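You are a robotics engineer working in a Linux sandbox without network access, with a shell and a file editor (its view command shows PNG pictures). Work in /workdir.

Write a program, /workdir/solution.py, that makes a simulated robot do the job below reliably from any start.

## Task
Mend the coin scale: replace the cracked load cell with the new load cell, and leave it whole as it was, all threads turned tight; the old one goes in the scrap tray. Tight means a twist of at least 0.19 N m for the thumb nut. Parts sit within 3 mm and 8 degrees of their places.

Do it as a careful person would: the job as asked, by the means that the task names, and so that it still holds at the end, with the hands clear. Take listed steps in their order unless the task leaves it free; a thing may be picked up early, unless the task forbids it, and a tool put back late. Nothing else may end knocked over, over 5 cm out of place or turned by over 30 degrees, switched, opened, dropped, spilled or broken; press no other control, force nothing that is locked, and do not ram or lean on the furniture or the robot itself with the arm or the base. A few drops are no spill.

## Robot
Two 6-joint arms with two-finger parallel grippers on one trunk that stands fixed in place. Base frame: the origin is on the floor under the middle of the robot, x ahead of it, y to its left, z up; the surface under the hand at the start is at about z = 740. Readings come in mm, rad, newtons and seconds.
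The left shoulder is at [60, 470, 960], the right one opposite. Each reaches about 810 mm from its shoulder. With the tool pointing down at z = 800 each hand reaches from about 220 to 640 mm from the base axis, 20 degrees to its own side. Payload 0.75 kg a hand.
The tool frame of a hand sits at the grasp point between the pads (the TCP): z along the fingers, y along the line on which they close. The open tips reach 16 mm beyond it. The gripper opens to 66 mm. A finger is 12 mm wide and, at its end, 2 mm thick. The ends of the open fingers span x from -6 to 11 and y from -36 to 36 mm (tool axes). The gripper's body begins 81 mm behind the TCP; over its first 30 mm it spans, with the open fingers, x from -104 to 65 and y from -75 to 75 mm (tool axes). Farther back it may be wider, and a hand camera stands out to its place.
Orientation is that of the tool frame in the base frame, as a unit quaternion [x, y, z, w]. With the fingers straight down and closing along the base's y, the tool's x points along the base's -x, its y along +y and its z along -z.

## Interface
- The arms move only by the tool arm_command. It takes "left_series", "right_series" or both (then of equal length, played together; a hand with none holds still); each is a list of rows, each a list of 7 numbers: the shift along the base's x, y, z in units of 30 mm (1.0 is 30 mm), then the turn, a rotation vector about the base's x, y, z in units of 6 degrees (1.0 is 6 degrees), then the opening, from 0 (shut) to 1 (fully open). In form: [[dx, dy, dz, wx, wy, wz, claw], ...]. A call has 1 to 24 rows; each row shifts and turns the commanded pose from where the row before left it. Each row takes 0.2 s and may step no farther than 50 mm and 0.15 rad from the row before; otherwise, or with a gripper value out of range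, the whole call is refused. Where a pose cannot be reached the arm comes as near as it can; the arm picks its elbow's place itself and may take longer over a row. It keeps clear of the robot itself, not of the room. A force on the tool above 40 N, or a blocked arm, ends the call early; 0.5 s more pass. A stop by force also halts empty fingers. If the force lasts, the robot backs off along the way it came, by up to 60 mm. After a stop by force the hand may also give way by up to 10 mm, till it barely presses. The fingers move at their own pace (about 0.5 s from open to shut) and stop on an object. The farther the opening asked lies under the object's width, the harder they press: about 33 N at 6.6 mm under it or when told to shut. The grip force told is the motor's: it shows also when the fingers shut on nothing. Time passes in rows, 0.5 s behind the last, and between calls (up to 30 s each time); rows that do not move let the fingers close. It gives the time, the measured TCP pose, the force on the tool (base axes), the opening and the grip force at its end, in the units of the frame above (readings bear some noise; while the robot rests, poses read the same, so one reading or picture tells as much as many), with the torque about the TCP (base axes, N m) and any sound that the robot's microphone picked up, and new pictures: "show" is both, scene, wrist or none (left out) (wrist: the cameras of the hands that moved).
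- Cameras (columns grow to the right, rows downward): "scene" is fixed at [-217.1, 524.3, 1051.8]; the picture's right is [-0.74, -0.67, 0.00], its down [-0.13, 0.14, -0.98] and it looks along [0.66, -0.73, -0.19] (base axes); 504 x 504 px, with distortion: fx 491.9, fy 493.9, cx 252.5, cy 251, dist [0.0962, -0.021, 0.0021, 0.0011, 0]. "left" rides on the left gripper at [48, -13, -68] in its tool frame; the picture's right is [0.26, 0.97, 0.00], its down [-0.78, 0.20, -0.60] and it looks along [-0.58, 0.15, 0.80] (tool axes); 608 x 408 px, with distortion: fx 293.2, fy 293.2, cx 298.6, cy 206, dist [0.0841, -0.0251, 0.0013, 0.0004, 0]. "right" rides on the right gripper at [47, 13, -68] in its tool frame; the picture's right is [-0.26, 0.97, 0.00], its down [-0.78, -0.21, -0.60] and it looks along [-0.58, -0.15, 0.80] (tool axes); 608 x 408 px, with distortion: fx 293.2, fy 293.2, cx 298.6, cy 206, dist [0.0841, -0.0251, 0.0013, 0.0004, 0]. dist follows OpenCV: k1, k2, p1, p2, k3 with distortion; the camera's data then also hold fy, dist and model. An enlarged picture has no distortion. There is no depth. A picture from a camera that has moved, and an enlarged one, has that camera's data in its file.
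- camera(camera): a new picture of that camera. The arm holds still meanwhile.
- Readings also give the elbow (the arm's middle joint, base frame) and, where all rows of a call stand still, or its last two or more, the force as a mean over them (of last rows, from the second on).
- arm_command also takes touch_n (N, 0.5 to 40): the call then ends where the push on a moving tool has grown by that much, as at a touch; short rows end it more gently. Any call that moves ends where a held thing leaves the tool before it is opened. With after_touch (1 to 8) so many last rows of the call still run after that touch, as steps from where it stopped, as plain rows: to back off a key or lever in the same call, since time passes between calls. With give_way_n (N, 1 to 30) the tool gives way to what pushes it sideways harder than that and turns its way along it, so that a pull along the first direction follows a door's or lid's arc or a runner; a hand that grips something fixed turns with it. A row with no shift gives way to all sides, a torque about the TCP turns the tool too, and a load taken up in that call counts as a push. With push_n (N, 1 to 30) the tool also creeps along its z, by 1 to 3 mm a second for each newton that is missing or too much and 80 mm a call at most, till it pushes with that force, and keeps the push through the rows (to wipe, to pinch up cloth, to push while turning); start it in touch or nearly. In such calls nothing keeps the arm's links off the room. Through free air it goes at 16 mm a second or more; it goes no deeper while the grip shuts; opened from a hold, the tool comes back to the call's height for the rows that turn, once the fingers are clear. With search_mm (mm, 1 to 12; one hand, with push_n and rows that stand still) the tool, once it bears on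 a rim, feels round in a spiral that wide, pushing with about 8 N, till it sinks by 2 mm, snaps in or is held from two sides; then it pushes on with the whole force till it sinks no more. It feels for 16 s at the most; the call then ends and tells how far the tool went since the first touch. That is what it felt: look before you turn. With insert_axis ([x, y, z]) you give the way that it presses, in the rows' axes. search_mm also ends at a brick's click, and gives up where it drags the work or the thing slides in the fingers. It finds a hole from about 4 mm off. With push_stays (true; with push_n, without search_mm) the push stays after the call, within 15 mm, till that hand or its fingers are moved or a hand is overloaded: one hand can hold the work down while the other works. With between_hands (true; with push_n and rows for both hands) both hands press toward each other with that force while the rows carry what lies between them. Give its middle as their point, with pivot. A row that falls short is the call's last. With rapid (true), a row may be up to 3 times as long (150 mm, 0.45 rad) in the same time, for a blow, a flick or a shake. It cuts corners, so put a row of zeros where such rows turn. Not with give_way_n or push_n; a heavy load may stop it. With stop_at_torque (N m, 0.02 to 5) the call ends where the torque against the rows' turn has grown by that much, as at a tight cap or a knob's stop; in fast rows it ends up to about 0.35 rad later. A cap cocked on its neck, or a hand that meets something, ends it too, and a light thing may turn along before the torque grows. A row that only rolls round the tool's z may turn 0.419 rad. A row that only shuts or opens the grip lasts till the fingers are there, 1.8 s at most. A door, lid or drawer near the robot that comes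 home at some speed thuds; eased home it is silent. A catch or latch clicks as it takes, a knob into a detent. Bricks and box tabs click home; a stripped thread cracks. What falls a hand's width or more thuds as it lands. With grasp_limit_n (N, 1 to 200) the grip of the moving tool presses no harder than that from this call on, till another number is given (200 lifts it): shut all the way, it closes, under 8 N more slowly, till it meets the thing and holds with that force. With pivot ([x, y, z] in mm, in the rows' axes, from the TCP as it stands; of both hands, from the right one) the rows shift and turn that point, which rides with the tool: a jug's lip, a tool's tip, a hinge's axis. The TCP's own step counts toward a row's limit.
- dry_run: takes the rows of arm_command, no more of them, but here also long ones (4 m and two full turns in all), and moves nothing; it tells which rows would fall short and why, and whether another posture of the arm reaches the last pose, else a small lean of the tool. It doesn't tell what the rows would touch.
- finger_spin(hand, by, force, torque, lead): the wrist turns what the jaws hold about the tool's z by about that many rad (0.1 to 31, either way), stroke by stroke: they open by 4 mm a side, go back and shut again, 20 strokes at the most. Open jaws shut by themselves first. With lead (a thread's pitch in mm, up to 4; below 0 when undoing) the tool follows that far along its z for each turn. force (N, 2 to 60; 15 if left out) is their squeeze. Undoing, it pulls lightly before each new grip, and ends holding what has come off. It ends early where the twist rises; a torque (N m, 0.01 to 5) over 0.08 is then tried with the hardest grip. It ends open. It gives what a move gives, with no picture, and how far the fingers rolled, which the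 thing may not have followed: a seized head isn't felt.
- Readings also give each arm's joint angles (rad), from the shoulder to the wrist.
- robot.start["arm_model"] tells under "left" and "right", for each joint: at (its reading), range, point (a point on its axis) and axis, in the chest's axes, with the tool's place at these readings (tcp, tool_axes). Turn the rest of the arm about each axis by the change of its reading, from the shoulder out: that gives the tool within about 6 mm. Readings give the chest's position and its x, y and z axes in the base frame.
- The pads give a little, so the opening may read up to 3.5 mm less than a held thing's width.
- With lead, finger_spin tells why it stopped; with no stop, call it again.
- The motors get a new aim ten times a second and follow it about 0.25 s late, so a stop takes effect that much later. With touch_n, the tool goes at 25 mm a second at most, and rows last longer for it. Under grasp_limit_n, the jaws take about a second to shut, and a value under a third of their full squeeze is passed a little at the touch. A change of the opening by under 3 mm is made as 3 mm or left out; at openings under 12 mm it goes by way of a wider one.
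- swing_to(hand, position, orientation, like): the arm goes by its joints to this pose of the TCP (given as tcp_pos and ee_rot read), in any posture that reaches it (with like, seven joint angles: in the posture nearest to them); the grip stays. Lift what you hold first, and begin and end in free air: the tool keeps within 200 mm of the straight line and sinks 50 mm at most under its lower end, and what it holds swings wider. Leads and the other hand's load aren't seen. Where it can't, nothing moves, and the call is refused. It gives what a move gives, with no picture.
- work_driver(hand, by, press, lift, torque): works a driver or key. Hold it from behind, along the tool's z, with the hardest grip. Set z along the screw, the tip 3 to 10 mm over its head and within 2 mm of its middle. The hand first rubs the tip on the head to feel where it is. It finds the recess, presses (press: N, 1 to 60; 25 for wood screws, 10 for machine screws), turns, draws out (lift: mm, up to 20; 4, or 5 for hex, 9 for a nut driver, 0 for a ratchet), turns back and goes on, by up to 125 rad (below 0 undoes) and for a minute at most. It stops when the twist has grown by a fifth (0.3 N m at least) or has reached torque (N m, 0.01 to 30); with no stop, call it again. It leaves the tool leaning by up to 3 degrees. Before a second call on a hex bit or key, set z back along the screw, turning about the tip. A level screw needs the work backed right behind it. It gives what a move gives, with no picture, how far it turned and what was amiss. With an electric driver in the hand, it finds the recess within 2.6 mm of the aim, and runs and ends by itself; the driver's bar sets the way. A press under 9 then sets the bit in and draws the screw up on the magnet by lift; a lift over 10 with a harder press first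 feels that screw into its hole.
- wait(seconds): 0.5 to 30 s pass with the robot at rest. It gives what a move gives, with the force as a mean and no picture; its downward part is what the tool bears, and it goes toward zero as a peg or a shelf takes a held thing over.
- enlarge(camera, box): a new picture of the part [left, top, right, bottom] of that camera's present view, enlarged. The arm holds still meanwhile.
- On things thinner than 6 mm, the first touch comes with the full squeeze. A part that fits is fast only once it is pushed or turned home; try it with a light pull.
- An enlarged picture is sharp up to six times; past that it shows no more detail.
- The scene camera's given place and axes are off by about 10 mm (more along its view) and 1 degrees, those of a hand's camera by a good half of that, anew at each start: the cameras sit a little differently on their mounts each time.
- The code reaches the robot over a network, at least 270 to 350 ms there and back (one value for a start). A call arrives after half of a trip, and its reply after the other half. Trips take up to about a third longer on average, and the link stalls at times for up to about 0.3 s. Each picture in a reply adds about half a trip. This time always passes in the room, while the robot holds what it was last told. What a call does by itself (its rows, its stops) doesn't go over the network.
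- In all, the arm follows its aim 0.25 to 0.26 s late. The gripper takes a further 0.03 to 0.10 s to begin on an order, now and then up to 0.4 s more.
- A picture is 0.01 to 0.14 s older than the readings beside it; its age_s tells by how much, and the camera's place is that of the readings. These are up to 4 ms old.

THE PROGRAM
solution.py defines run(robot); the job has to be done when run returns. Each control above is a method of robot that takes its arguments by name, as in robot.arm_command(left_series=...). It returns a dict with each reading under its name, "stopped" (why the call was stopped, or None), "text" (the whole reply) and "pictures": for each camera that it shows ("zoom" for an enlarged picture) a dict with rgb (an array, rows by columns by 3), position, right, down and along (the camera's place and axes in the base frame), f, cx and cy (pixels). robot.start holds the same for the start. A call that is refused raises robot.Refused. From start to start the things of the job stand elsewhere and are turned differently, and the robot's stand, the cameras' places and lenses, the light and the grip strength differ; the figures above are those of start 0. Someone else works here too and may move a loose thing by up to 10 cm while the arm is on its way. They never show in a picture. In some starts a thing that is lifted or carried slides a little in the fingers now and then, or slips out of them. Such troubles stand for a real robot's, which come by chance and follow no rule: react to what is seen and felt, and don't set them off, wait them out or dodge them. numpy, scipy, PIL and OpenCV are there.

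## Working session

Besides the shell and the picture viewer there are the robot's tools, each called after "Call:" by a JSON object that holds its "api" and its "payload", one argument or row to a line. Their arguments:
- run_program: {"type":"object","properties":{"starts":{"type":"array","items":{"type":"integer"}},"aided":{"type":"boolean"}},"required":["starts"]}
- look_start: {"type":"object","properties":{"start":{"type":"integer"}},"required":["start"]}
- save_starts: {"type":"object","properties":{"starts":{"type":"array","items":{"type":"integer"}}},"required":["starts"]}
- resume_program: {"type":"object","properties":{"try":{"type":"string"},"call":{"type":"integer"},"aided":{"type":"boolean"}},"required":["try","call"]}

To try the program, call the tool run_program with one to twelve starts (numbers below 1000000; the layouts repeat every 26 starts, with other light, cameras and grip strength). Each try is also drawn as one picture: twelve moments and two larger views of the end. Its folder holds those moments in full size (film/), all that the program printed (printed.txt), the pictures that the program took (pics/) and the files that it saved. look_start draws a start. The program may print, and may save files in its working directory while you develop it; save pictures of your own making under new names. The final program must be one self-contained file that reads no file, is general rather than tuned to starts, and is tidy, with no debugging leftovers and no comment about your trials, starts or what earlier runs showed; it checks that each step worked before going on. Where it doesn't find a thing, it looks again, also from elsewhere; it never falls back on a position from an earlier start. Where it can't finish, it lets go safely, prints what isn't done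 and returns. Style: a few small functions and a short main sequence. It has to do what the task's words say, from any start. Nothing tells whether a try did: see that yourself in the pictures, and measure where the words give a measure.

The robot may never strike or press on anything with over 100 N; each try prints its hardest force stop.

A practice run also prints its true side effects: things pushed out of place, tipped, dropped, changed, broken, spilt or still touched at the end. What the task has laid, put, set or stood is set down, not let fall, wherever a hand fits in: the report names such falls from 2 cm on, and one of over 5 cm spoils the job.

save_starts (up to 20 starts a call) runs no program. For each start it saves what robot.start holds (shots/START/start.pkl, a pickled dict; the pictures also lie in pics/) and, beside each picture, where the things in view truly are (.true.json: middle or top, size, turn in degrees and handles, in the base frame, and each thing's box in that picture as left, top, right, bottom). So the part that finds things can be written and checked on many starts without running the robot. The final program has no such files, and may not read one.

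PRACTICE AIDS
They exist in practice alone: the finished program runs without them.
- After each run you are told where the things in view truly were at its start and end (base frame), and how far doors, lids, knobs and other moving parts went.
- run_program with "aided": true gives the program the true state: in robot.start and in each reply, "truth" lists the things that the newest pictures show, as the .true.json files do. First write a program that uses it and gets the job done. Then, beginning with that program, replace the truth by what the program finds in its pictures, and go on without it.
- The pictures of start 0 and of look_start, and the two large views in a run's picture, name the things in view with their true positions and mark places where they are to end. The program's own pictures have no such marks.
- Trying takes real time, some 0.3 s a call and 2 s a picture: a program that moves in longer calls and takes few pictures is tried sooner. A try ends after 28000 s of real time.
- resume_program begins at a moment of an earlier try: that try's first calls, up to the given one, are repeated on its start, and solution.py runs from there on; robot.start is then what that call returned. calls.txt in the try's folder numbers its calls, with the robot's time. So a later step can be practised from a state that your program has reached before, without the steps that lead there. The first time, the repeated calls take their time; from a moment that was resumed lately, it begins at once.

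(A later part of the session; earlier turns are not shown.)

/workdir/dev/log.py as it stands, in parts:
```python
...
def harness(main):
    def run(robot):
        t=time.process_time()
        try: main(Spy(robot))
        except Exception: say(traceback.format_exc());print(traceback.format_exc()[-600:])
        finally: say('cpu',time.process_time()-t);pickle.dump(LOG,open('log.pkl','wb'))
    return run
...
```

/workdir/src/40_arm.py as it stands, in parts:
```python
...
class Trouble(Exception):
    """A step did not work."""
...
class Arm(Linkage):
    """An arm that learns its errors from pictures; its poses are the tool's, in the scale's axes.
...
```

```bash
cd /workdir && cat src/70_nuts.py src/80_main.py dev/log.py exp/e11.py tools/build.py; ls dev tools runs
```

```text
# ---------------------------------------------------------------- turning the nuts

SNUG, TIGHT = 0.15, 0.27


class Spinner:
    """Turns a nut on its stud, stroke by stroke, with the arm and the lean that allow the longest strokes."""

    def __init__(self, bench, nut):
        self.bench, self.nut, self.yaw, best = bench, nut, None, -np.inf
        for lean, arm in product((0, 8, 14, 20, 26), bench.arms):
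            grip = grip_on(nut, 0, 0, lean)
            if best < 330 - 3 * lean:
                fine = ''.join('01'[int(grip_cost(bench, arm, nut, grip, nut.seat @ at(yaw=yaw)) < 2.5)]
                               for yaw in range(0, 360, 10)) * 2
                run = max(fine.split('0'), key=len)
                span = min(10 * len(run) - 10, 320)
                if span >= 40 and span - 3 * lean > best:
                    best, self.arm, self.grip, self.span, self.lean = span - 3 * lean, arm, grip, span, lean
                    self.middle = 10 * fine.index(run) + 5 * len(run) - 5
        if best == -np.inf:
            raise Trouble('neither hand can turn the thumb nut')

    @property
    def height(self):
        return self.nut.pose[2, 3] - self.nut.seat[2, 3]

    def hand(self, yaw):
        return self.nut.seat @ at(0, 0, self.height, yaw) @ self.grip

    def swing(self, angle, step, down=0, **options):
        """Turn the hand about the stud, in steps of that many degrees; gives the reason for a stop."""
        arm, path = self.arm, [self.arm.q]
        off = np.clip(gap(self.hand(self.yaw), arm.now)[2], -1.5, 2)
        for t in np.linspace(0, 1, int(abs(angle) / step) + 2)[1:]:
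            goal = raised(self.hand(self.yaw + t * angle), off - down * min(1, 4 * t))
            path.append(arm.solve(goal) if self.lean else arm.solve_fine(goal))
        stop = arm.follow(path[1:], free=bool(options.get('opening')), **options)
        done = norm(np.array(path) - arm.q, axis=1).argmin() / (len(path) - 1)
        self.yaw += done * angle
        self.yaw += yaw_of(arm.now @ inv(self.hand(self.yaw)))
        self.bench.jolt(0.4)
        return stop

    def spot(self, photo):
        """See how high the nut stands over its seat; tells whether it is on its stud."""
        if not self.bench.spot(self.arm, photo, self.nut, self.nut.pose, ON_STUD):
            return False
        self.nut.pose = raised(self.nut.seat, self.height)
        return True

    def measure(self, photo):
        if not self.spot(photo):
            self.nut.lose('is not on its stud')

    def regrip(self, start):
        """Bring the open fingers round the nut, at the yaw where a stroke starts."""
        if self.yaw is None:
            self.nut.pose, self.nut.seated = raised(self.nut.seat, self.height), False
            reach_for(self.bench, self.arm, self.nut, at(yaw=start) @ self.grip, self.measure)
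        else:
            self.swing(start - self.yaw, 12 if self.lean else 24, opening=self.nut.width + 12)
            self.measure(self.bench.look(self.arm))
            self.arm.trim(self.hand(start), 1.6, 2)
        self.yaw = start

    def stroke(self, angle, step, down, torque):
        """Grip the nut and turn it clockwise; tells whether it has stood up to that torque."""
        self.arm.open(0)
        check_grip(self.arm, self.nut)
        stop = self.swing(-angle, step, down, stop_at_torque=torque)
        return 'torque' in (stop or '') or (not stop and -self.arm.reply[self.arm.name + '_moment'][2] > max(torque, TIGHT))

    def leave(self):
        self.arm.move(above(self.nut, self.arm.now, 10), pace=12, opening=self.nut.width + 12)
        self.measure(self.bench.look(self.arm))
        self.yaw = None

    def undo(self):
        """Turn the nut off its thread and lift it off the stud."""
        turns = self.height / PITCH
        for _ in range(4 + 3600 // self.span):
            self.regrip(self.middle - self.span / 2)
            if turns < THREAD - 0.5:
                turns = np.clip(turns, self.height / PITCH - 0.7, self.height / PITCH + 0.7)
            end = self.yaw + min(self.span, 360 * (THREAD + 0.6 - turns))
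            turns += (end - self.yaw) / 360
            if self.height < 0.5:
                self.swing(30, 5, opening=0)
            self.swing(end - self.yaw, 9 if self.lean else 24, 1.5 * (turns > THREAD - 0.5),
                       opening=0 if self.arm.opening else None)
            check_grip(self.arm, self.nut)
            if turns > THREAD - 0.4 and (not self.spot(self.bench.look(self.arm)) or turns > THREAD + 0.5
                                         or self.height > THREAD + 1.3):
                self.nut.pose = self.nut.pose @ at(yaw=self.yaw)
                return lift(self.bench, self.arm, self.nut)
        raise Trouble('the thumb nut did not come undone')

    def put_on(self):
        """Fetch the nut, set it on its stud and start it on the thread with the same grip."""
        bench, arm, nut = self.bench, self.arm, self.nut
        start = self.middle + self.span / 2
        places = [(abs(turn) / 200, at(*nut.pose[:3, 3], start - turn)) for turn in range(-40, 320, 20)]
        place = best_place(bench, arm, nut, self.grip, places)[1]
        if place is None or tilt_of(nut.pose) > 10:
            place = best_place(bench, arm, nut, self.grip, parking(bench, nut, [self.middle]))[1]
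            bring(bench, nut, [(0, place)] if place is not None else [])
            return self.put_on()
        nut.pose = place
        take(bench, arm, nut, self.grip)
        seat = nut.seat @ at(0, 0, THREAD, start)
        hover(bench, arm, nut, seat, nut.depth + 14)
        insert(bench, arm, nut, seat)
        nut.pose, nut.holder, self.yaw = raised(nut.seat, THREAD), None, start
        self.swing(-self.span, 8, 3)

    def run_down(self):
        """Turn the nut down till it is just short of the plate, which one nut alone would tip."""
        for _ in range(4 + 3600 // self.span):
            self.regrip(self.middle + self.span / 2)
            left = 360 * (self.height - 0.25) / PITCH
            if left < 70 or self.stroke(min(left, self.span), 9 if self.lean or left < 540 else 24,
                                        2.5 if self.height > THREAD - 1 else 1, TIGHT) and left < 540:
                return self.leave()
        raise Trouble('the thumb nut did not run down its thread')

    def tighten(self, torque):
        """Turn the nut till it stops the hand with that torque; gives how far it went."""
        angle = min(self.span, 110)
        for turned in range(0, 900, angle):
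            self.regrip(self.middle + angle / 2)
            if self.stroke(angle, 5, 0.5, torque):
                turned += self.middle + angle / 2 - self.yaw
                self.leave()
                return turned
        raise Trouble('the thumb nut did not get tight')
# ---------------------------------------------------------------- the steps of the job

def on_stud(nut):
    return norm(gap(nut.seat, nut.pose)[:2]) < 3 and nut.pose[2, 3] < STUD_TOP and tilt_of(nut.pose) < 15


def put_aside(bench, thing):
    bring(bench, thing, parking(bench, thing, [yaw_of(thing.seat)]))


def unscrew(bench, nut):
    if not on_stud(nut):
        return put_aside(bench, nut)
    spinner = Spinner(bench, nut)
    spinner.undo()
    park(bench, spinner.arm, nut, spinner.middle + np.array([0, -60, 60]))


def in_tray(bench, cell):
    x, y, z = np.abs(carry(inv(levelled(bench.tray.pose)) @ cell.pose, CELL.corners[0])).max(0)
    return x < 50 and y < 95 and z < 42


def scrap(bench, cell):
    if not in_tray(bench, cell):
        bring(bench, cell, [(0, levelled(bench.tray.pose) @ IN_TRAY @ at(yaw=yaw) @ rest)
                            for yaw, rest in product((0, 180), cell.resting(UPRIGHT + TOPPLED))], lay_in_tray)
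    if not in_tray(bench, cell):
        raise Trouble(f'the {cell.name} does not lie in the tray')


def refit(bench, thing):
    if not thing.sits:
        bring(bench, thing, [(0, thing.seat)], seat_on)
    thing.snug()


def screw_on(bench, nut):
    spinner = Spinner(bench, nut)
    if not on_stud(nut):
        spinner.put_on()
    spinner.run_down()


def tighten(bench, *nuts):
    """Tighten the nuts in turn, till one stays put after the other's turn."""
    spinners = [Spinner(bench, nut) for nut in nuts]
    spinners[0].tighten(SNUG)
    for count in range(1, 7):
        if spinners[count % 2].tighten(TIGHT) < 35 and count > 1:
            break
    if count == 6 or any(abs(spinner.height) > 2.2 for spinner in spinners):
        raise Trouble('the thumb nuts do not sit tight on the plate')
    for nut in nuts:
        nut.seated = True


def lift_off(arm):
    """Open the fingers a little and draw them up."""
    arm.move(raised(arm.now, 30), pace=15, opening=arm.width + 10)


def attempt(bench, step, *things):
    """Do a step; after a trouble, empty the hands, find what is lost and do it again."""
    for count in range(8):
        try:
            for arm in bench.arms if count else ():
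                for thing in bench.load(arm):
                    park(bench, arm, thing)
                if arm.now[2, 3] < 130:
                    lift_off(arm)
            for thing in bench.things:
                if thing.lost:
                    search(bench, thing)
            return step(bench, *things)
        except Trouble as trouble:
            print(f'Trouble: {trouble}.')
    raise Trouble('a step keeps failing')


def withdraw(bench):
    """Set down whatever is still held, and take the hands clear."""
    for arm in bench.arms:
        if bench.load(arm):
            arm.move(raised(arm.now, -carry(arm.now, hand_points(bench, arm))[:, 2].min()), pace=5, touch_n=8)
            lift_off(arm)
        rest(arm)


def run(robot):
    bench = Bench(robot)
    near, far = bench.nuts
    steps = [('take off the scoop', put_aside, bench.scoop), ('take off the carrier', put_aside, bench.carrier),
             ('undo one nut', unscrew, near), ('undo the other nut', unscrew, far),
             ('take off the plate', put_aside, bench.plate), ('scrap the cracked cell', scrap, bench.old),
             ('fit the new cell', refit, bench.new), ('fit the plate', refit, bench.plate),
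             ('screw on one nut', screw_on, far), ('screw on the other nut', screw_on, near),
             ('tighten the nuts', tighten, near, far), ('fit the carrier', refit, bench.carrier),
             ('fit the scoop', refit, bench.scoop)]
    try:
        survey(bench)
        while steps:
            attempt(bench, *steps[0][1:])
            del steps[0]
    except (Trouble, robot.Refused) as trouble:
        print(f'Stopped: {trouble}. Not done:', ', '.join(step[0] for step in steps))
    withdraw(bench)
# ================================================================ development only
import pickle,time,os,traceback,base64,zlib
np.set_printoptions(suppress=True,precision=2,linewidth=220)
_f=open('log.txt','w');LOG=[];CALL=[0,0.0];TRUTH={}
def say(*a): print('[%d %.0fs]'%tuple(CALL),*a,file=_f,flush=True)
class Spy:
    def __init__(s,r): s._r=r;s.start=r.start;s.Refused=r.Refused
    def __getattr__(s,n):
        f=getattr(s._r,n)
        def g(**kw):
            CALL[0]+=1;r=f(**kw);CALL[1]=r.get('clock',CALL[1])
            t=r.get('truth')
            if t: TRUTH['t']=t if isinstance(t,list) else t['things']
            if n in('camera','enlarge'): LOG.append(dict(kind='shot',call=CALL[0]))
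            if n not in('arm_command','camera','wait','enlarge') or r.get('stopped') or 'sound' in r.get('text',''): say(n,{k:v for k,v in kw.items() if 'series' not in k},'->',' | '.join(l for l in r['text'].split('\n') if not l.startswith(('left_','right_','chest','clock'))))
            return r
        return g
def truth(name):
    return [t for t in TRUTH.get('t',[]) if t['name']==name]
def s6(T): return np.r_[T[:3,3],turn_of(at(yaw=-yaw_of(T))@T)[:2],yaw_of(T)]
def wrap(cls,name,after):
    f=getattr(cls,name) if cls else globals()[name]
    def g(*a,**k):
        r=f(*a,**k);after(r,*a,**k);return r
    if cls: setattr(cls,name,g)
    else: globals()[name]=g
FIT=[None]
def _photo(r,arm): r.call=CALL[0];r.hand=arm.name;r.width=round(arm.width)
wrap(Arm,'photo',_photo)
def _find(r,photo,shape,guess,blockers,spread,reach=0):
    FIT[0]=r;LOG.append(dict(kind='fit',call=photo.call,hand=photo.hand,T=r[0],guess=guess,share=r[1],px=photo.outline(shape,r[0],blockers)[1].astype(np.float32),px0=photo.outline(shape,guess,blockers)[1].astype(np.float32),spread=spread,reach=reach))
wrap(None,'find',_find)
_learn=Arm.learn
def learn(arm,seen,noise):
    m=gap(arm.now,seen);ok=_learn(arm,seen,noise);say('  scale',arm.name,'share %.2f'%FIT[0][1],'miss',m,'sd',np.sqrt(np.diag(noise)),'' if ok else 'REFUSED');return ok
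Arm.learn=learn
def _sight(r,bench,arm,photo,start=None):
    if not r: say('  scale not seen, share %.2f'%FIT[0][1],len(LOG[-1]['px']))
    LOG.append(dict(kind='look',call=photo.call,hand=arm.name,view=arm.view,mount=arm.mount,q=arm.q,width=arm.width,things=[(t.name,t.pose,t.holder and t.holder.name,t.seated) for t in bench.things],truth=TRUTH.get('t')))
wrap(Bench,'sight_scale',_sight)
def _spot(r,bench,arm,photo,thing,*a,**k):
    L=LOG[-1];say('  spot',thing.name,'held' if thing.holder else '',r,'share %.2f'%FIT[0][1],'n',len(L['px']),'moved',six(inv(L['guess'])@L['T']),'at',s6(arm.now@thing.pose if thing.holder else thing.pose))
wrap(Bench,'spot',_spot)
def _disc(r,thing,sights,turns):
    say('  discover',thing.name,r,s6(thing.pose),'up',thing.pose[2,:3],'truth',[(t['centre'],t['yaw']) for t in truth(thing.name)])
    LOG.append(dict(kind='disc',call=CALL[0],name=thing.name,pose=thing.pose,found=r,sights=[(p.call,p.hand,[(NAMES.get(id(s),p.width),T,m) for s,T,m in b],v) for p,b,v in sights]))
    for p,b,v in sights if r else (): LOG.append(dict(kind='fit',call=p.call,hand=p.hand,T=v@thing.pose,guess=v@thing.pose,share=evidence(thing,thing.pose,(p,b,v)),px=p.outline(thing.shape,v@thing.pose,b)[1]))
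NAMES={id(globals()[k]):k for k in 'BASE CELL PLATE NUT CARRIER SCOOP TRAY'.split()}
wrap(None,'discover',_disc)
def _hunt(r,photo,view,shape,anchor,pixels,blockers,spread,rests=None):
    say('  hunt',len(pixels),[round(f[1],2) for f in r])
wrap(None,'hunt',_hunt)
Arm.force=property(lambda a:np.array(a.reply[a.name+'_contact_force']));Arm.moment=property(lambda a:np.array(a.reply[a.name+'_moment']))
def _follow(r,arm,path,free=True,**o):
    if not len(path): return
    LOG.append(dict(kind='move',call=CALL[0],hand=arm.name,aim=arm.aim,rub=arm.rub,q=arm.q,goal=path[-1],lag=arm.lag,sag=arm.sag,free=free,stop=r,J=arm.forward(arm.q)[1],T=arm.forward(arm.q)[0],width=arm.width,F=arm.force,M=arm.moment,n=len(path),opts=o))
    g=arm.placed(path[-1]);say('move',arm.name,len(path),'to',g[:3,3],'err',gap(g,arm.now),'bend %.2f'%arm.q[2],'F',arm.force,'M',arm.moment,'w',arm.width,o or '',r or '')
wrap(Arm,'follow',_follow)
def _open(r,arm,width,**o): say('open',arm.name,width,'->',arm.width,arm.reply[arm.name+'_grasp_force'],'F',arm.force,'M',arm.moment,'at',arm.now[:3,3])
wrap(Arm,'open',_open)
def snapshot(bench,tag):
    S=dict(arms=[{k:v for k,v in a.__dict__.items() if k not in('robot','reply')} for a in bench.arms],free=bench.free,things=[{k:(v and v.name if k=='holder' else v) for k,v in t.__dict__.items() if k in('pose','seated','holder','lost','width')} for t in bench.things],call=CALL[0])
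    LOG.append(dict(kind='snap',tag=tag,call=CALL[0],state=S));say('=== snapshot',tag)
def restore(bench,blob):
    S=pickle.loads(zlib.decompress(base64.b64decode(blob)))
    for a,d in zip(bench.arms,S['arms']):
        a.__dict__.update(d)
    bench.free=S['free'];CALL[0]=S['call']
    for t,d in zip(bench.things,S['things']):
        t.__dict__.update(d);t.lost=d.get('lost',t.pose is None);t.holder=t.holder and [a for a in bench.arms if a.name==t.holder][0]
def harness(main):
    def run(robot):
        t=time.process_time()
        try: main(Spy(robot))
        except Exception: say(traceback.format_exc());print(traceback.format_exc()[-600:])
        finally: say('cpu',time.process_time()-t);pickle.dump(LOG,open('log.pkl','wb'))
    return run
def _route(r,bench,thing,places):
    say('ROUTE',thing.name,r[0].name,'tilts %d %d'%(180-tilt_of(thing.pose@r[1]),180-tilt_of(r[2]@r[1])),'up',thing.pose[2,:3].round(1),r[2][2,:3].round(1),'grip at',r[1][:3,3],'x',r[1][:3,0],'from',s6(thing.pose),'to',s6(r[2]),'whole' if r[3] else 'half')
wrap(None,'route',_route)
def _spin(r,s,bench,nut): say('SPINNER',s.arm.name,'lean',s.lean,'span',s.span,'middle',s.middle)
wrap(Spinner,'__init__',_spin)
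def _meas(r,s,photo): say('HEIGHT %.2f'%s.height,r,'yaw',s.yaw)
wrap(Spinner,'spot',_meas)
def _swing(r,s,angle,step,down=0,**o): say('SWING %.0f step %d down %.1f -> yaw %.1f'%(angle,step,down,s.yaw),'off',gap(s.hand(s.yaw),s.arm.now))
wrap(Spinner,'swing',_swing)
def _ho(r,bench,arm,thing,seat): say('OVER',thing.name,'depth',thing.depth,gap(seat,arm.now@thing.pose))
wrap(None,'height_over',_ho)
def _tight(r,s,torque): say('TIGHT',s.nut.seat[0,3],torque,'turned %.0f'%r,'height %.2f'%s.height)
wrap(Spinner,'tighten',_tight)
_init=Trouble.__init__
def _tr(s,*a): say('TROUBLE',*a,[f.name for f in traceback.extract_stack()[-8:-1] if f.name!='g']);_init(s,*a)
Trouble.__init__=_tr
BENCH=[None];STEP=[0];SKIP=[0];BLOB=globals().get('BLOB')
_attempt,_survey=attempt,survey
def attempt(bench,step,*things):
    STEP[0]+=1
    if STEP[0]<=SKIP[0]: return
    _attempt(bench,step,*things);snapshot(bench,'s%d'%STEP[0]);say('DONE',STEP[0],step.__name__,things[0].name)
def survey(bench):
    if BLOB:
        restore(bench,BLOB);SKIP[0]=int(TAG[1:])
        for a in bench.arms: a.read(a.robot.start)
    else: _survey(bench);snapshot(bench,'s0')
run=harness(run)
"""build.py [exp.py] [run tag]  -> solution.py; without arguments the final program"""
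import sys,glob,pickle,zlib,base64
parts=[open(f).read().strip('\n') for f in sorted(glob.glob('/workdir/src/*.py'))]
if len(sys.argv)>1:
    parts.append(open('/workdir/dev/log.py').read())
    if len(sys.argv)>2:
        L=pickle.load(open(sorted(glob.glob(f'/workdir/runs/{sys.argv[2]}*'))[0]+'/log.pkl','rb'))
        e=[e for e in L if e['kind']=='snap' and e['tag']==sys.argv[3]][-1]
        parts.append('BLOB=%r'%base64.b64encode(zlib.compress(pickle.dumps(e['state']))));print('resume at call',e['call']);parts.insert(-2,parts.pop()+';TAG=%r'%sys.argv[3])
    parts.append(open(sys.argv[1]).read())
open('/workdir/solution.py','w').write('\n\n\n'.join(parts)+'\n')
compile(open('/workdir/solution.py').read(),'s','exec')
dev:
log.py

runs:
002_start1
004_start0
005_start13
006_start13
007_start39
008_start39
009_start39
010_start39
011_start0
011_start3
011_start6
012_start13
013_start13
014_start13
015_start13
016_start13
017_start13
018_start0
018_start13
018_start2
018_start6
019_start0
019_start1
019_start13
019_start14
019_start2
019_start22
019_start3
019_start6
020_start40
020_start41
020_start42
020_start43
020_start44
020_start45
020_start46
020_start47
020_start48
020_start49
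020_start50
020_start51
021_start44
022_start44
023_start44

tools:
build.py
dev.py
fake.py
fakes.sh
mk.py
moves.py
plancheck.py
pmodel.py
runlib.py
sheet.py
show.py
sub.py
table.py
tile.py
```

```bash
cd /workdir && cat tools/fakes.sh && cat exp/e11.py && python3 tools/build.py exp/e11.py && time tools/fakes.sh 20 13 1 2 0 3 2>&1 | tail -20
```

```text
#!/bin/bash
cd /workdir; export OMP_NUM_THREADS=1 OPENBLAS_NUM_THREADS=1
printf '%s\n' "$@" | timeout 570 xargs -P2 -n1 python3 tools/fake.py 2>&1 | sed 's/array//g;s/np.float64//g;s/  */ /g' | grep -v '^$'
run=harness(run)
13 OK 757s calls 385 cpu 7 [(-0.08), (-0.08)]
1 OK 758s calls 384 cpu 9 [(-0.08), (-0.08)]
20 OK 1207s calls 586 cpu 28 [(-0.08), (-0.09)]
0 OK 931s calls 439 cpu 8 [(-0.08), (-0.09)]
2 OK 1175s calls 566 cpu 21 [(-0.09), (-0.08)]
3 OK 758s calls 378 cpu 7 [(-0.09), (-0.08)]
real	0m44.270s
user	1m20.685s
sys	0m2.062s
```

```bash
cd /workdir && cat tools/fake.py tools/runlib.py tools/dev.py tools/show.py
```

```text
"""fake.py START... : runs solution.py against a kinematic stand-in with stubbed vision (logic check only)
EV=slipK (K-th lift), move ; REST=index into UPRIGHT+TOPPLED+ON_END"""
import sys,os,pickle,glob,json,types,numpy as np
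os.makedirs('/workdir/tmp/fake',exist_ok=True);os.chdir('/workdir/tmp/fake')
exec(compile(open('/workdir/solution.py').read(),'solution.py','exec'))
EV=os.environ.get('EV','');rng=np.random.default_rng(int(os.environ.get('SEED',0)));ALL=UPRIGHT+TOPPLED+ON_END
class Refused(Exception): pass
def flat(t,P):
    old=t.pose;t.pose=P;M=P@t.middle;M=nudged(M,np.r_[0,0,0,t.slant(2)]);t.pose=old
    h=t.size[2]/2 if abs(M[2,2])>0.9 else t.size[0]/2 if t.shape is NUT else np.abs(M[2,:3])@t.size/2
    return M@inv(t.middle),M[2,3]-h
def ik(a,T):
    x,y,z=carry(T,(0,0,-a.hand))-a.shoulder[:3,3];A,B=a.upper,a.fore;c=(x*x+y*y+z*z-A*A-B*B)/(2*A*B)
    if c>1: print('UNREACHABLE',CALL[0])
    bend=np.arccos(min(c,1));yaw,pitch=np.arctan2(y,x),np.arctan2(np.hypot(x,y),z)-np.arctan2(B*np.sin(bend),A+B*np.cos(bend))
    M=(at(yaw=np.degrees(yaw))@pose(turn=(0,np.degrees(pitch+bend),0))).T@T
    return np.array([yaw,pitch,bend,np.arctan2(M[1,2],M[0,2]),np.arccos(M[2,2]),np.arctan2(M[2,1],-M[2,0])])
class Fake:
    hit=None
    Refused=Refused
    def __init__(s,n):
        s.start=pickle.load(open(f'/workdir/shots/{n}/start.pkl','rb'));s.r={k:v for k,v in s.start.items() if k!='pictures'};T={}
        for f in glob.glob(f'/workdir/shots/{n}/pics/*.true.json'):
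            for t in json.load(open(f))['things']: T[t['name']]=t
        s.o=np.r_[T['coin scale base']['centre'][:2],749];s.b=Bench(s);t=T['new load cell']
        s.b.new.pose=at(*(np.array(t['centre'])-s.o)[:2],0,t['yaw']+90);s.b.tray.pose=at(-115,-250);s.b.new.lost=s.b.tray.lost=False;s.b.carrier.under=s.b.scoop.under=None;s.b.carrier.mount=s.b.carrier.pose;s.b.scoop.mount=s.b.scoop.pose;s.b.free[2:-4,2:-2]=True
        s.turns={};s.cmd={};s.lifts=0
        for a in s.b.arms: a.base=at(*-s.o);s.cmd[a.name]=nudged(a.aim,rng.normal(0,[1.5,1.5,2,.3,.3,.4])-[0,0,3,0,0,0]);a.w=66;a.g=1+rng.normal(0,0.2,6);a.dg=1+rng.normal(0,0.08,6)
        for t in s.b.nuts: t.turns=0;t.on=True
    def floor(s,t,P):
        if norm(gap(t.seat,P)[:2])<5: return t.seat[2,3]+(0 if t not in s.b.nuts else min(t.turns,6))
        return 4 if norm(gap(s.b.tray.pose,P@t.middle)[:2])<40 else 0
    def somewhere(s,t,xy,rest):
        for k in range(999):
            P=at(*(xy+rng.normal(0,15+k/3,2)),0,rng.uniform(0,360))@t.resting([rest])[0];pts=carry(P,t.shape.points)
            if pts[:,0].min()>-185 and pts[:,0].max()<90 and not any(sh.holds(carry(inv(Q),pts),float(os.environ.get('GAP',12))) for sh,Q in s.b.obstacles([t])): return P
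    def arm_command(s,stop_at_torque=None,rapid=False,touch_n=None,**kw):
        stop=None
        for a in s.b.arms:
            rows=kw.get(a.name+'_series')
            if rows is None: continue
            assert 1<=len(rows)<=24
            noise=np.r_[rng.normal(0,0.5,3),0,0,0];jn=rng.normal(0,SCATTER);Fz=1.0
            for r in rows:
                r=np.array(r);k=3 if rapid else 1;s.r['clock']+=0.2
                assert norm(r[:3])*30<=50*k and norm(r[3:6])*6<=8.594*k and 0<=r[6]<=1,r
                s.cmd[a.name]=nudged(s.cmd[a.name],np.r_[r[:3]*30,r[3:6]*6]);aim=ik(a,nudged(s.cmd[a.name],noise))+jn;lev=a.forward(aim)[1][2]
                c=aim-DROOP*lev*a.dg;band=(PLAY+DRAG*abs(lev))*a.g;before=a.now;a.q=np.clip(a.q,c-band,c+band)
                if (a.q<a.limits[:,0]).any() or (a.q>a.limits[:,1]).any(): print('LIMIT',a.name,a.q,s.r['clock']);sys.exit()
                want=r[6]*66;held=s.b.load(a)
                if held and want>held[0].width:
                    t=held[0];t.holder=None;P,low=flat(t,a.now@t.pose);f=s.floor(t,P)
                    if low-f>3: print('FALL',t.name,low-f)
                    t.pose=raised(P,f-low);held=[]
                    if t in s.b.nuts and f>50: t.pose[:2,3]=t.seat[:2,3]
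                if not held and want<a.w:
                    for t in sorted(s.b.things[:-1],key=lambda t:-t.size[0]):
                        G=inv(t.pose)@a.now;p=carry(G,[(0,0,12),(0,0,15)]);w=t.across(G)
                        if not t.holder and want<w<a.w and t.shape.holds(p,1): t.pose,t.holder,t.width=inv(G),a,w;t.pose=t.squared();held=[t];t.z0=a.now[2,3];t.up=False;break
                a.w=held[0].width-0.6 if held else want
                for t in held:
                    P=a.now@t.pose
                    if t in s.b.nuts and norm(gap(t.seat,P)[:2])<5 and P[2,3]<67.5:
                        d=yaw_of(a.now@inv(before))/360;t.turns=min(6.0,t.turns+d)
                        if d<0 and stop_at_torque and t.turns<-stop_at_torque/3: stop='torque';t.turns-=d
                    f=s.floor(t,P);low=flat(t,P)[1]
                    if low<f or (t in s.b.nuts and t.turns<5.9): a.q=ik(a,inv(a.base)@raised(a.now,f-low));Fz=2+f-low
                    if not t.up and a.now[2,3]>t.z0+14:
                        t.up=True;s.lifts+=1
                        if f'slip{s.lifts},' in EV+',':
                            P=a.now@t.pose;t.holder=None;t.pose=s.somewhere(t,P[:2,3],ALL[int(os.environ.get('REST',0))]);a.w=0;stop='slipped';print('SLIP',t.name,t.pose[:2,3].round())
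                if os.environ.get('HIT'):
                    pts=carry(a.now,np.vstack([fingers(round(max(a.w,1))).points,PALM.points]+[carry(t.pose,t.shape.points[norm(t.shape.points[:,:2],axis=1)>5]) for t in held]))
                    for nm,sh,Q in [('base',BASE,SAME),('behind',BEHIND,SAME)]+[(t.name,t.shape,t.pose) for t in s.b.lying()]:
                        if (nm=='behind' or overlap(pts,carry(Q,sh.points),0)) and sh.holds(carry(inv(Q),pts),-2.0) and s.hit!=(nm,CALL[0]): s.hit=nm,CALL[0];print('HIT',nm,CALL[0],[t.name for t in held])
                    if over_ground(pts).min()<-3: print('HIT ground',CALL[0])
                if stop:
                    s.cmd[a.name]=a.forward(a.q+0.85*DROOP*lev+rng.normal(0,UPSET*0.7))[0];break
            s.r[a.name+'_contact_force']=[0,0,Fz]
            T=a.forward(a.q)[0];s.r[a.name+'_tcp_pos']=T[:3,3];s.r[a.name+'_ee_rot']=Rotation.from_matrix(T[:3,:3]).as_quat()
            q=np.zeros(7);q[JOINTS]=(a.q-KINK+rng.normal(0,0.0005,6))*np.where(np.array(AXES)==2,-a.side,1);s.r[a.name+'_joint angles']=q;s.r[a.name+'_gripper_width']=a.w
        s.r['clock']+=0.85
        if 'move' in EV and not hasattr(s,'moved') and s.lifts>=6 and any(norm(gap(a.now,s.b.new.pose)[:3])<150 for a in s.b.arms):
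            s.moved=1;s.b.new.pose=s.somewhere(s.b.new,s.b.new.pose[:2,3]+rng.normal(0,50,2),ALL[0]);print('MOVED',s6(s.b.new.pose).round())
        return dict(s.r,stopped=stop,text='')
    def camera(s,camera): s.r['clock']+=0.9;return dict(s.r,pictures={camera:None},text='')
class Photo:
    def __init__(s,p): pass
def twin(t): return F.b.things[B[0].things.index(t)]
def true(t): return t.holder.now@t.pose if t.holder else t.pose
def spot(b,arm,photo,t,guess,spread,reach=0):
    P=true(twin(t));P=inv(arm.now)@P if t.holder else P
    if t.shape is NUT: P=P@at(yaw=yaw_of(inv(P)@guess))
    ok=norm(gap(P,guess)[:3])<3+3*max(spread[:3]) and norm(gap(P,guess)[3:])<25
    if ok: t.pose=P
    say('  spot',t.name,ok);return ok
def discover(t,sights,turns):
    P=true(twin(t));ok=any(norm(gap(P,inv(v))[:2])<190 for _,_,v in sights)
    if ok: t.pose=P@at(yaw=np.degrees(np.arctan2(-P[2,0],P[2,1]))) if t.shape is NUT else P
    say('  discover',t.name,ok);return ok
B=[None]
def chart(b,arm,photo): b.free[2:-4,2:-2]=True
def calibrate_camera(arm): arm.mount=np.eye(4);return True
def find_scale(b,arm): B[0]=b;arm.base=at(*-F.o);return True
Bench.spot,Bench.chart,Bench.sight_scale=spot,chart,lambda *a:True
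for n in map(int,sys.argv[1:]):
    rng=np.random.default_rng(n+100*int(os.environ.get('SEED',0)));_f=open(f'log_{n}.txt','w');F=Fake(n);t0=time.time();run(F)
    good=all(norm(gap(t.seat,true(t))[:3+3*(t.shape is not NUT)])<4 for t in F.b.things[1:-1]) and in_tray(F.b,F.b.old)
    print(n,'OK' if good else [(t.name.split()[-1],true(t)[:3,3].round(),round(yaw_of(true(t)))) for t in F.b.things],'%.0fs'%F.r['clock'],'calls',CALL[0],'cpu %.0f'%(time.time()-t0),[round(t.turns,2) for t in F.b.nuts],flush=True);CALL[0]=STEP[0]=0
exec(open('/workdir/tools/dev.py').read())
def loadrun(r):
    d=sorted(glob.glob(f'/workdir/runs/{r}*'))[0];L=pickle.load(open(d+'/log.pkl','rb'))
    shots=[e['call'] for e in L if e['kind']=='shot'];fs=sorted([f for f in glob.glob(d+'/pics/*.png') if not os.path.basename(f).startswith('000_')],key=lambda f:int(os.path.basename(f).split('_')[0]))
    files=dict(zip(shots,fs[len(fs)-len(shots):]))
    looks={e['call']:e for e in L if e['kind']=='look'}
    return L,files,looks
def pic(files,c): return loadpic(files[c][:-4])
import sys,glob,pickle,json,os
_src=''.join(open(f).read()+'\n\n' for f in sorted(glob.glob('/workdir/src/*.py')))
exec(compile(_src,'srcall','exec'))
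np.set_printoptions(suppress=True,precision=2,linewidth=200)
def draw(photo,items,k=2,gamma=0.8,crop=None):
    im=((photo.rgb[...,::-1]/255.)**gamma*255).astype(np.uint8)
    im=cv2.resize(im,None,fx=k,fy=k,interpolation=cv2.INTER_CUBIC)
    cols=[(0,0,255),(0,255,255),(255,0,255),(255,255,0),(0,255,0),(255,128,0),(255,255,255)]
    for i,it in enumerate(items):
        shape,T=it[:2];bl=it[2] if len(it)>2 else ()
        _,px,n,w=photo.outline(shape,T,bl)
        for p in (px+0.5)*k-0.5: cv2.circle(im,tuple(np.round(p*16).astype(int)),12,cols[i%7],-1,cv2.LINE_AA,4)
    if crop: im=im[crop[1]*k:crop[3]*k,crop[0]*k:crop[2]*k]
    return im
def tile(ims,n,out='/workdir/tmp/a.png'):
    H=max(i.shape[0] for i in ims); W=max(i.shape[1] for i in ims)
    ims=[cv2.copyMakeBorder(i,0,H-i.shape[0],0,W-i.shape[1],0) for i in ims]
    while len(ims)%n: ims.append(ims[0]*0)
    cv2.imwrite(out,np.vstack([np.hstack(ims[i:i+n]) for i in range(0,len(ims),n)]))
def label(im,t):
    im=np.ascontiguousarray(im);cv2.putText(im,str(t),(5,20),0,0.6,(0,0,0),4);cv2.putText(im,str(t),(5,20),0,0.6,(0,255,255),1);return im
def rectify(photo,T,o,ex,ey,rx,ry,k=8,grid=10,gamma=0.8):
    """plane o+a*ex+b*ey of the frame T (->camera)"""
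    a=np.arange(rx[0],rx[1],1/k);b=np.arange(ry[1],ry[0],-1/k)
    A,B=np.meshgrid(a,b);P=np.array(o)+A.reshape(-1,1)*ex+B.reshape(-1,1)*ey
    uv=photo.project(carry(T,P)).astype(np.float32).reshape(*A.shape,2)
    im=cv2.remap(((photo.rgb[...,::-1]/255.)**gamma*255).astype(np.uint8),uv[...,0],uv[...,1],cv2.INTER_CUBIC)
    ov=im.copy()
    for g in np.arange(np.ceil(rx[0]/grid)*grid,rx[1],grid):
        u=int(round((g-rx[0])*k));cv2.line(ov,(u,0),(u,im.shape[0]),(0,0,255),1);cv2.putText(im,'%g'%g,(u+2,12),0,0.4,(0,255,255),1);cv2.putText(ov,'%g'%g,(u+2,12),0,0.4,(0,255,255),1)
    for g in np.arange(np.ceil(ry[0]/grid)*grid,ry[1],grid):
        v=int(round((ry[1]-g)*k));cv2.line(ov,(0,v),(im.shape[1],v),(0,0,255),1);cv2.putText(im,'%g'%g,(2,v-2),0,0.4,(0,255,255),1);cv2.putText(ov,'%g'%g,(2,v-2),0,0.4,(0,255,255),1)
    return cv2.addWeighted(im,0.6,ov,0.4,0)
def TT(p,R):
    T=np.eye(4);T[:3,:3]=R;T[:3,3]=p;return T
def merge(items):
    class S(Shape):
        def __init__(s): pass
    m=S();m.planes=[];m.corners=[]
    m.points=np.vstack([carry(T,s.points) for s,T in items]);m.steps=np.vstack([s.steps@T[:3,:3].T for s,T in items]);m.normals=np.vstack([s.normals@T[:3,:3].T for s,T in items]);m.sharp=np.concatenate([s.sharp for s,T in items])
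    for s,T in items: m.planes+=[p@inv(T) for p in s.planes]
    return m
def lock(ph,shape,T0,c=(0,50,60),bl=(),spread=[20,20,20,5,5,5],reach=70):
    best=None;c=carry(T0,[c])[0]
    for dz in (-15,0,15):
      for rz in (-4,0,4):
        T=pose(c/norm(c)*dz+c,(0,0,rz))@pose(-c)@T0;sc,sh=scan(ph,shape,T,bl,reach,3)
        T=pose(np.r_[sh*c[2]/ph.focus[0],0])@T
        r=settle([(ph,shape,bl,SAME)],T,T0,spread,widths=(8,6,4,3,2,2,1.4,1,1))
        if best is None or r[1]>best[1]: best=r
    return best
X,Y,Z=np.eye(3)
from scipy.spatial import cKDTree
def match(photo,shape,T,bl,width):
    points,pixels,normals,weights=photo.outline(shape,T,bl)
    offsets=np.arange(-np.ceil(2.5*width+1),np.ceil(2.5*width+1)+0.1,0.5)
    e=photo.profile(pixels,normals,offsets)
    before,here,after=e[:,:-2],e[:,1:-1],e[:,2:]
    where=offsets[1:-1]+0.25*(after-before)/(2*here-before-after).clip(1e-6)
    likely=((here>before)&(here>=after))*here**2/(here**2+FAINT**2)
    likely=likely*np.sqrt(here/(here+4*FAINT))*np.exp(-0.5*(where/width).clip(-9,9)**2)
    total=likely.sum(1);miss=(likely*where.clip(-99,99)).sum(1)/(total+1e-9)
    return points,pixels,normals,weights*total/(total+0.1),miss
def bundle(build,par,free,groups,widths,sd=2.0,verbose=True):
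    """build(par)->dict of shapes; groups: [key,[photos],T,blockers]"""
    par=dict(par)
    for width in widths:
        sh=build(par);D={k:[] for k in sh}
        for f in free:
            p2=dict(par);p2[f]+=0.05;s2=build(p2)
            for k in sh:
                a,b=sh[k],s2[k];ta=a.steps/norm(a.steps,axis=1)[:,None];tb=b.steps/norm(b.steps,axis=1)[:,None]
                _,nn=cKDTree(b.points).query(a.points,k=6);d=b.points[nn]-a.points[:,None];t=tb[nn]
                d-=t*(d*t).sum(2,keepdims=True);cost=norm(d,axis=2)+5*(1-np.abs((t*ta[:,None]).sum(2)));j=cost.argmin(1);d=d[np.arange(len(d)),j];d[cost.min(1)>0.12]=0
                D[k].append(d/0.05)
        n=len(free);N=n+6*len(groups);H=np.eye(N)*1e-4;g=np.zeros(N);H[:n,:n]+=np.eye(n)/sd**2;res=[]
        for gi,G in enumerate(groups):
            key,phs,T,bl=G;tree=cKDTree(sh[key].points)
            for ph in phs:
                if len(ph.outline(sh[key],T,bl)[0])<6: continue
                pts,px,nr,w,miss=match(ph,sh[key],T,bl,width);idx=tree.query(pts)[1]
                J=np.zeros((len(pts),N))
                for i in range(n): J[:,i]=((ph.project(carry(T,pts+0.01*D[key][i][idx]))-px)*nr).sum(1)*100
                for i,d in enumerate(0.01*np.eye(6)): J[:,n+6*gi+i]=((ph.project(carry(T@pose(d[:3],d[3:]),pts))-px)*nr).sum(1)*100
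                H+=J.T@(J*w[:,None]);g+=J.T@(w*miss);res.append(np.sqrt((w*miss**2).sum()/w.sum()))
        x=np.linalg.solve(H,g)
        for i,f in enumerate(free): par[f]+=x[i]
        for gi,G in enumerate(groups): G[2]=G[2]@pose(x[n+6*gi:n+6*gi+3],x[n+6*gi+3:n+6*gi+6])
        if verbose: print(width,'rms',np.mean(res).round(3),'maxstep',np.abs(x[:n]).max().round(2),flush=True)
    s=np.sqrt(np.diag(inv(H)))
    print({f:(round(float(par[f]),2),round(float(s[i]),2)) for i,f in enumerate(free)})
    return par
def loadpic(f):
    d=json.load(open(f+'.json'));d['rgb']=cv2.imread(f+'.png')[...,::-1].copy();return Photo(d)
MOUNT0={}
for h,s in (('left',-1),('right',1)):
    M=np.eye(4);M[:3]=np.array([[-.256*s,.967,0],[-.776,-.205*s,-.596],[-.576,-.153*s,.803],[47.5,12.7*s,-67.1]]).T
    M[:3,:3]=Rotation.from_matrix(M[:3,:3]).as_matrix();MOUNT0[h]=M
def calib(h,vs):
    views=[(ph,fingers(round(w,1),8),(),SAME) for ph,w in vs];best=None
    for dz in range(-24,25,6):
        T=pose((0,0,dz))@inv(MOUNT0[h]);sc,sh=scan(views[0][0],views[0][1],T,(),60,3);T=pose(np.r_[sh*(97+dz)/293,0])@T
        r=settle(views,T,inv(MOUNT0[h]),[6,6,6,.5,.5,.5],widths=(8,6,4,3,2,2,1.4,1,1))
        if best is None or r[1]>best[1]: best=r
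    return best[0]
"""show.py run [calls...] : overlays of the fits"""
import sys,glob,pickle,cv2,numpy as np,os
d=sorted(glob.glob(f'/workdir/runs/{sys.argv[1]}*'))[0];L=pickle.load(open(d+'/log.pkl','rb'))
K=float(os.environ.get('K',1));N=int(os.environ.get('N',3));OFF=int(os.environ.get('OFF',0));RAW=os.environ.get('RAW')
shots=[e['call'] for e in L if e['kind']=='shot'];fs=sorted([f for f in glob.glob(d+'/pics/*.png') if not os.path.basename(f).startswith('000_')],key=lambda f:int(os.path.basename(f).split('_')[0]))
files=dict(zip(shots,fs[len(fs)-len(shots):]))
calls=[]
for a in sys.argv[2:]:
    if '-' in a: x,y=map(int,a.split('-'));calls+=[c for c in sorted(files) if x<=c<=y]
    else: calls.append(int(a))
ims=[]
for c in calls:
    im=cv2.imread(files[c]);im=((im/255.)**0.8*255).astype(np.uint8);im=cv2.resize(im,None,fx=K,fy=K,interpolation=cv2.INTER_CUBIC);t=str(c)
    for i,e in enumerate([e for e in L if e['kind']=='fit' and e['call']==c]):
        t+=' %.2f'%e['share']
        if not RAW:
          for p in (e['px']+0.5)*K-0.5: cv2.circle(im,tuple(np.round(p*16).astype(int)),10,[(0,0,255),(255,0,255),(0,255,255),(255,255,0)][i%4],-1,cv2.LINE_AA,4)
    cv2.putText(im,t,(5,20),0,0.6,(0,0,0),4);cv2.putText(im,t,(5,20),0,0.6,(0,255,255),1)
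    if os.environ.get('CROP'):
        x0,y0,x1,y1=[int(int(v)*K) for v in os.environ['CROP'].split(',')];im=np.ascontiguousarray(im[y0:y1,x0:x1]);cv2.putText(im,t,(5,20),0,0.6,(0,0,0),4);cv2.putText(im,t,(5,20),0,0.6,(0,255,255),1)
    ims.append(im)
H=max(i.shape[0] for i in ims);W=max(i.shape[1] for i in ims);ims=[cv2.copyMakeBorder(i,0,H-i.shape[0],0,W-i.shape[1],0) for i in ims]
while len(ims)%N: ims.append(ims[0]*0)
cv2.imwrite('/workdir/tmp/a.png',np.vstack([np.hstack(ims[i:i+N]) for i in range(0,len(ims),N)]))
```

```bash
cd /workdir && cat > exp/e12.py <<'EOF'
MAXT,MAXS=globals().get('MAXT',2),1700
NT=[0]
class Cut(Exception): pass
_tr0=Trouble.__init__
def _tr1(s,*a):
    _tr0(s,*a);NT[0]+=1
    if NT[0]>=MAXT: raise Cut('too many troubles')
Trouble.__init__=_tr1
_fo=Arm.follow
def _fo1(arm,*a,**k):
    if CALL[1]>MAXS: raise Cut('time')
    return _fo(arm,*a,**k)
Arm.follow=_fo1
run=harness(run)
EOF
tail -3 dev/log.py; cat exp/e11.py; sed -i '$d' dev/log.py; tail -2 dev/log.py
```

```text
        restore(bench,BLOB);SKIP[0]=int(TAG[1:])
        for a in bench.arms: a.read(a.robot.start)
    else: _survey(bench);snapshot(bench,'s0')
run=harness(run)
        restore(bench,BLOB);SKIP[0]=int(TAG[1:])
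        for a in bench.arms: a.read(a.robot.start)
```

```bash
cd /workdir && echo "    else: _survey(bench);snapshot(bench,'s0')" >> dev/log.py && tail -4 dev/log.py && python3 tools/build.py exp/e12.py && tools/fakes.sh 13
```

```text
    if BLOB:
        restore(bench,BLOB);SKIP[0]=int(TAG[1:])
        for a in bench.arms: a.read(a.robot.start)
    else: _survey(bench);snapshot(bench,'s0')
13 OK 757s calls 385 cpu 7 [(-0.08), (-0.08)]
```

Call:
{"api": "run_program", "payload": {
  "starts": [44,46,41,43]
}}

```text
start 44: the program ran to its end; ended at 505 s after 194 calls; force stops 0; side effects: none; picture: runs/024_start44/film.png
truly, at the start (base frame, mm): new load cell middle [323.0, 197.0, 771.0], turned -69.0 degrees; clamp plate middle [458.0, 52.0, 803.0], turned -90.0 degrees; scoop carrier middle [458.0, -45.0, 809.0], turned -90.0 degrees; coin scoop middle [458.0, -45.0, 825.0], turned -90.0 degrees; thumb nut middle [430.0, 52.0, 814.0], turned -90.0 degrees; thumb nut middle [486.0, 52.0, 814.0], turned -90.0 degrees; cracked load cell middle [458.0, 7.0, 793.0], turned -90.0 degrees; scrap top [343.0, -270.0, 753.0], turned -90.0 degrees; scrap tray middle [343.0, -270.0, 764.0], turned -90.0 degrees; repair job board middle [413.0, -20.0, 747.0], turned -90.0 degrees; coin scale base middle [458.0, -20.0, 783.0], turned -90.0 degrees; leaflet middle [724.0, 98.0, 873.0], turned -88.0 degrees
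truly, at the end (base frame, mm): new load cell middle [323.0, 197.0, 771.0], turned -69.0 degrees; clamp plate middle [457.0, 52.0, 804.0], turned -90.0 degrees; scoop carrier middle [454.0, -300.0, 759.0], turned -90.0 degrees; coin scoop middle [462.0, -204.0, 762.0], turned -90.0 degrees; thumb nut middle [455.0, 133.0, 755.0], turned 130.0 degrees; cracked load cell middle [458.0, 7.0, 793.0], turned -90.0 degrees; scrap top [343.0, -270.0, 753.0], turned -90.0 degrees; scrap tray middle [343.0, -270.0, 764.0], turned -90.0 degrees; coin scale base middle [458.0, -20.0, 783.0], turned -90.0 degrees; repair job board middle [413.0, -20.0, 747.0], turned -90.0 degrees; duster middle [718.0, -348.0, 761.0], its own corners [[657.0, -375.0, 741.0], [623.0, -299.0, 744.0], [732.0, -399.0, 782.0], [773.0, -432.0, 741.0]], 21% lying open; leaflet middle [724.0, 98.0, 873.0], turned -88.0 degrees
Trouble: the thumb nut is not on its stud.
e 1643, in attempt
    _attempt(bench,step,*things);snapshot(bench,'s%d'%STEP[0]);say('DONE',STEP[0],step.__name__,things[0].name)
    ~~~~~~~~^^^^^^^^^^^^^^^^^^^^
  File "solution.py", line 1509, in attempt
    search(bench, thing)
    ~~~~~~^^^^^^^^^^^^^^
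  File "solution.py", line 1234, in search
    raise Trouble(f'the {thing.name} is nowhere to be seen')
          ~~~~~~~^^^^^^^^^^^^^^^^^^^^^^^^^^^^^^^^^^^^^^^^^^^
  File "solution.py", line 1658, in _tr1
    if NT[0]>=MAXT: raise Cut('too many troubles')
                    ^^^^^^^^^^^^^^^^^^^^^^^^^^^^^^
<run_path>.Cut: too many troubles

start 46: the program ran to its end; ended at 896 s after 400 calls; force stops 0; side effects: none; picture: runs/024_start46/film.png
truly, at the start (base frame, mm): new load cell middle [421.0, 140.0, 765.0], turned -56.0 degrees; clamp plate middle [458.0, 2.0, 803.0], turned -90.0 degrees; coin scoop middle [458.0, -95.0, 825.0], turned -90.0 degrees; thumb nut middle [430.0, 2.0, 814.0], turned -90.0 degrees; thumb nut middle [486.0, 2.0, 814.0], turned -90.0 degrees; cracked load cell middle [458.0, -43.0, 793.0], turned -90.0 degrees; scrap top [343.0, -320.0, 753.0], turned -90.0 degrees; scrap tray middle [343.0, -320.0, 764.0], turned -90.0 degrees; coin scale base middle [458.0, -70.0, 783.0], turned -90.0 degrees; repair job board middle [413.0, -70.0, 747.0], turned -90.0 degrees; leaflet middle [724.0, -99.0, 873.0], turned -92.0 degrees; duster middle [718.0, -398.0, 761.0], its own corners [[657.0, -425.0, 741.0], [623.0, -349.0, 744.0], [732.0, -449.0, 782.0], [773.0, -482.0, 741.0]], 21% lying open
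truly, at the end (base frame, mm): new load cell middle [458.0, -43.0, 793.0], turned -90.0 degrees; clamp plate middle [458.0, 2.0, 804.0], turned -90.0 degrees; scoop carrier middle [341.0, -158.0, 759.0], turned -90.0 degrees; coin scoop middle [462.0, -255.0, 762.0], turned -90.0 degrees; thumb nut middle [521.0, 82.0, 755.0], turned 136.0 degrees; thumb nut middle [480.0, 110.0, 755.0], turned -139.0 degrees; cracked load cell middle [342.0, -320.0, 769.0], turned -90.0 degrees; scrap top [345.0, -319.0, 753.0], turned -90.0 degrees; coin scale base middle [458.0, -70.0, 783.0], turned -90.0 degrees; repair job board middle [413.0, -71.0, 747.0], turned -90.0 degrees; leaflet middle [724.0, -99.0, 873.0], turned -92.0 degrees; scrap tray middle [345.0, -319.0, 764.0], turned -90.0 degrees
Trouble: the thumb nut is not in the fingers.
~~~~~~~~~~^^^^^^^^^^^^^^^^^^^^^^^^^^^^^
  File "solution.py", line 1360, in regrip
    self.measure(self.bench.look(self.arm))
    ~~~~~~~~~~~~^^^^^^^^^^^^^^^^^^^^^^^^^^^
  File "solution.py", line 1351, in measure
    self.nut.lose('is not on its stud')
    ~~~~~~~~~~~~~^^^^^^^^^^^^^^^^^^^^^^
  File "solution.py", line 691, in lose
    raise Trouble(f'the {self.name} {why}')
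          ~~~~~~~^^^^^^^^^^^^^^^^^^^^^^^^^^
  File "solution.py", line 1658, in _tr1
    if NT[0]>=MAXT: raise Cut('too many troubles')
                    ^^^^^^^^^^^^^^^^^^^^^^^^^^^^^^
<run_path>.Cut: too many troubles

start 41: the program ran to its end; ended at 1019 s after 466 calls; force stops 0; side effects: none; picture: runs/024_start41/film.png
truly, at the start (base frame, mm): new load cell middle [328.0, 215.0, 771.0], turned -90.0 degrees; clamp plate middle [458.0, 52.0, 803.0], turned -90.0 degrees; scoop carrier middle [458.0, -45.0, 809.0], turned -90.0 degrees; coin scoop middle [458.0, -45.0, 825.0], turned -90.0 degrees; thumb nut middle [430.0, 52.0, 814.0], turned -90.0 degrees; thumb nut middle [486.0, 52.0, 814.0], turned -90.0 degrees; cracked load cell middle [458.0, 7.0, 793.0], turned -90.0 degrees; scrap top [343.0, -270.0, 753.0], turned -90.0 degrees; coin scale base middle [458.0, -20.0, 783.0], turned -90.0 degrees; repair job board middle [413.0, -20.0, 747.0], turned -90.0 degrees; scrap tray middle [343.0, -270.0, 764.0], turned -90.0 degrees; leaflet middle [713.0, -26.0, 873.0], turned -87.0 degrees
truly, at the end (base frame, mm): new load cell middle [461.0, 6.0, 793.0], turned -90.0 degrees; clamp plate middle [461.0, 50.0, 803.0], turned -91.0 degrees; scoop carrier middle [461.0, -47.0, 809.0], turned -90.0 degrees; coin scoop middle [461.0, -47.0, 825.0], turned -90.0 degrees; thumb nut middle [433.0, 51.0, 814.0], turned 89.0 degrees; thumb nut middle [489.0, 51.0, 814.0], turned 77.0 degrees; cracked load cell middle [347.0, -270.0, 769.0], turned -90.0 degrees; scrap tray middle [344.0, -271.0, 764.0], turned -90.0 degrees

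start 43: the program ran to its end; ended at 837 s after 384 calls; force stops 0; side effects: ls cell is still touched; picture: runs/024_start43/film.png
truly, at the start (base frame, mm): new load cell middle [401.0, 155.0, 765.0], turned 83.0 degrees; clamp plate middle [458.0, 2.0, 803.0], turned -90.0 degrees; coin scoop middle [458.0, -95.0, 825.0], turned -90.0 degrees; thumb nut middle [430.0, 2.0, 814.0], turned -90.0 degrees; thumb nut middle [486.0, 2.0, 814.0], turned -90.0 degrees; cracked load cell middle [458.0, -43.0, 793.0], turned -90.0 degrees; scrap top [343.0, -320.0, 753.0], turned -90.0 degrees; scrap tray middle [343.0, -320.0, 764.0], turned -90.0 degrees; coin scale base middle [458.0, -70.0, 783.0], turned -90.0 degrees; repair job board middle [413.0, -70.0, 747.0], turned -90.0 degrees
truly, at the end (base frame, mm): new load cell middle [461.0, -40.0, 815.0], turned -90.0 degrees; clamp plate middle [463.0, 83.0, 753.0], turned -90.0 degrees; scoop carrier middle [351.0, -173.0, 759.0], turned -90.0 degrees; coin scoop middle [462.0, -253.0, 762.0], turned -89.0 degrees; thumb nut middle [453.0, -341.0, 755.0], turned 160.0 degrees; thumb nut middle [501.0, -383.0, 755.0], turned -74.0 degrees; cracked load cell middle [344.0, -320.0, 769.0], turned -90.0 degrees; scrap top [344.0, -319.0, 753.0], turned -90.0 degrees; coin scale base middle [458.0, -70.0, 783.0], turned -90.0 degrees; repair job board middle [414.0, -69.0, 747.0], turned -90.0 degrees; leaflet middle [689.0, -4.0, 873.0], turned -86.0 degrees; scrap tray middle [344.0, -319.0, 764.0], turned -90.0 degrees
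Trouble: the thumb nut is not in the fingers.
^^^^^^^^^^^^^^^^^^^^^^^^^^^^^^^^^^^^^^^^
  File "solution.py", line 1204, in bring
    return put(bench, arm, thing, place)
  File "solution.py", line 1293, in seat_on
    insert(bench, arm, thing, thing.seat)
    ~~~~~~^^^^^^^^^^^^^^^^^^^^^^^^^^^^^^^
  File "solution.py", line 1285, in insert
    raise Trouble(f'the {thing.name} did not go onto its seat')
          ~~~~~~~^^^^^^^^^^^^^^^^^^^^^^^^^^^^^^^^^^^^^^^^^^^^^^
  File "solution.py", line 1658, in _tr1
    if NT[0]>=MAXT: raise Cut('too many troubles')
                    ^^^^^^^^^^^^^^^^^^^^^^^^^^^^^^
<run_path>.Cut: too many troubles
```

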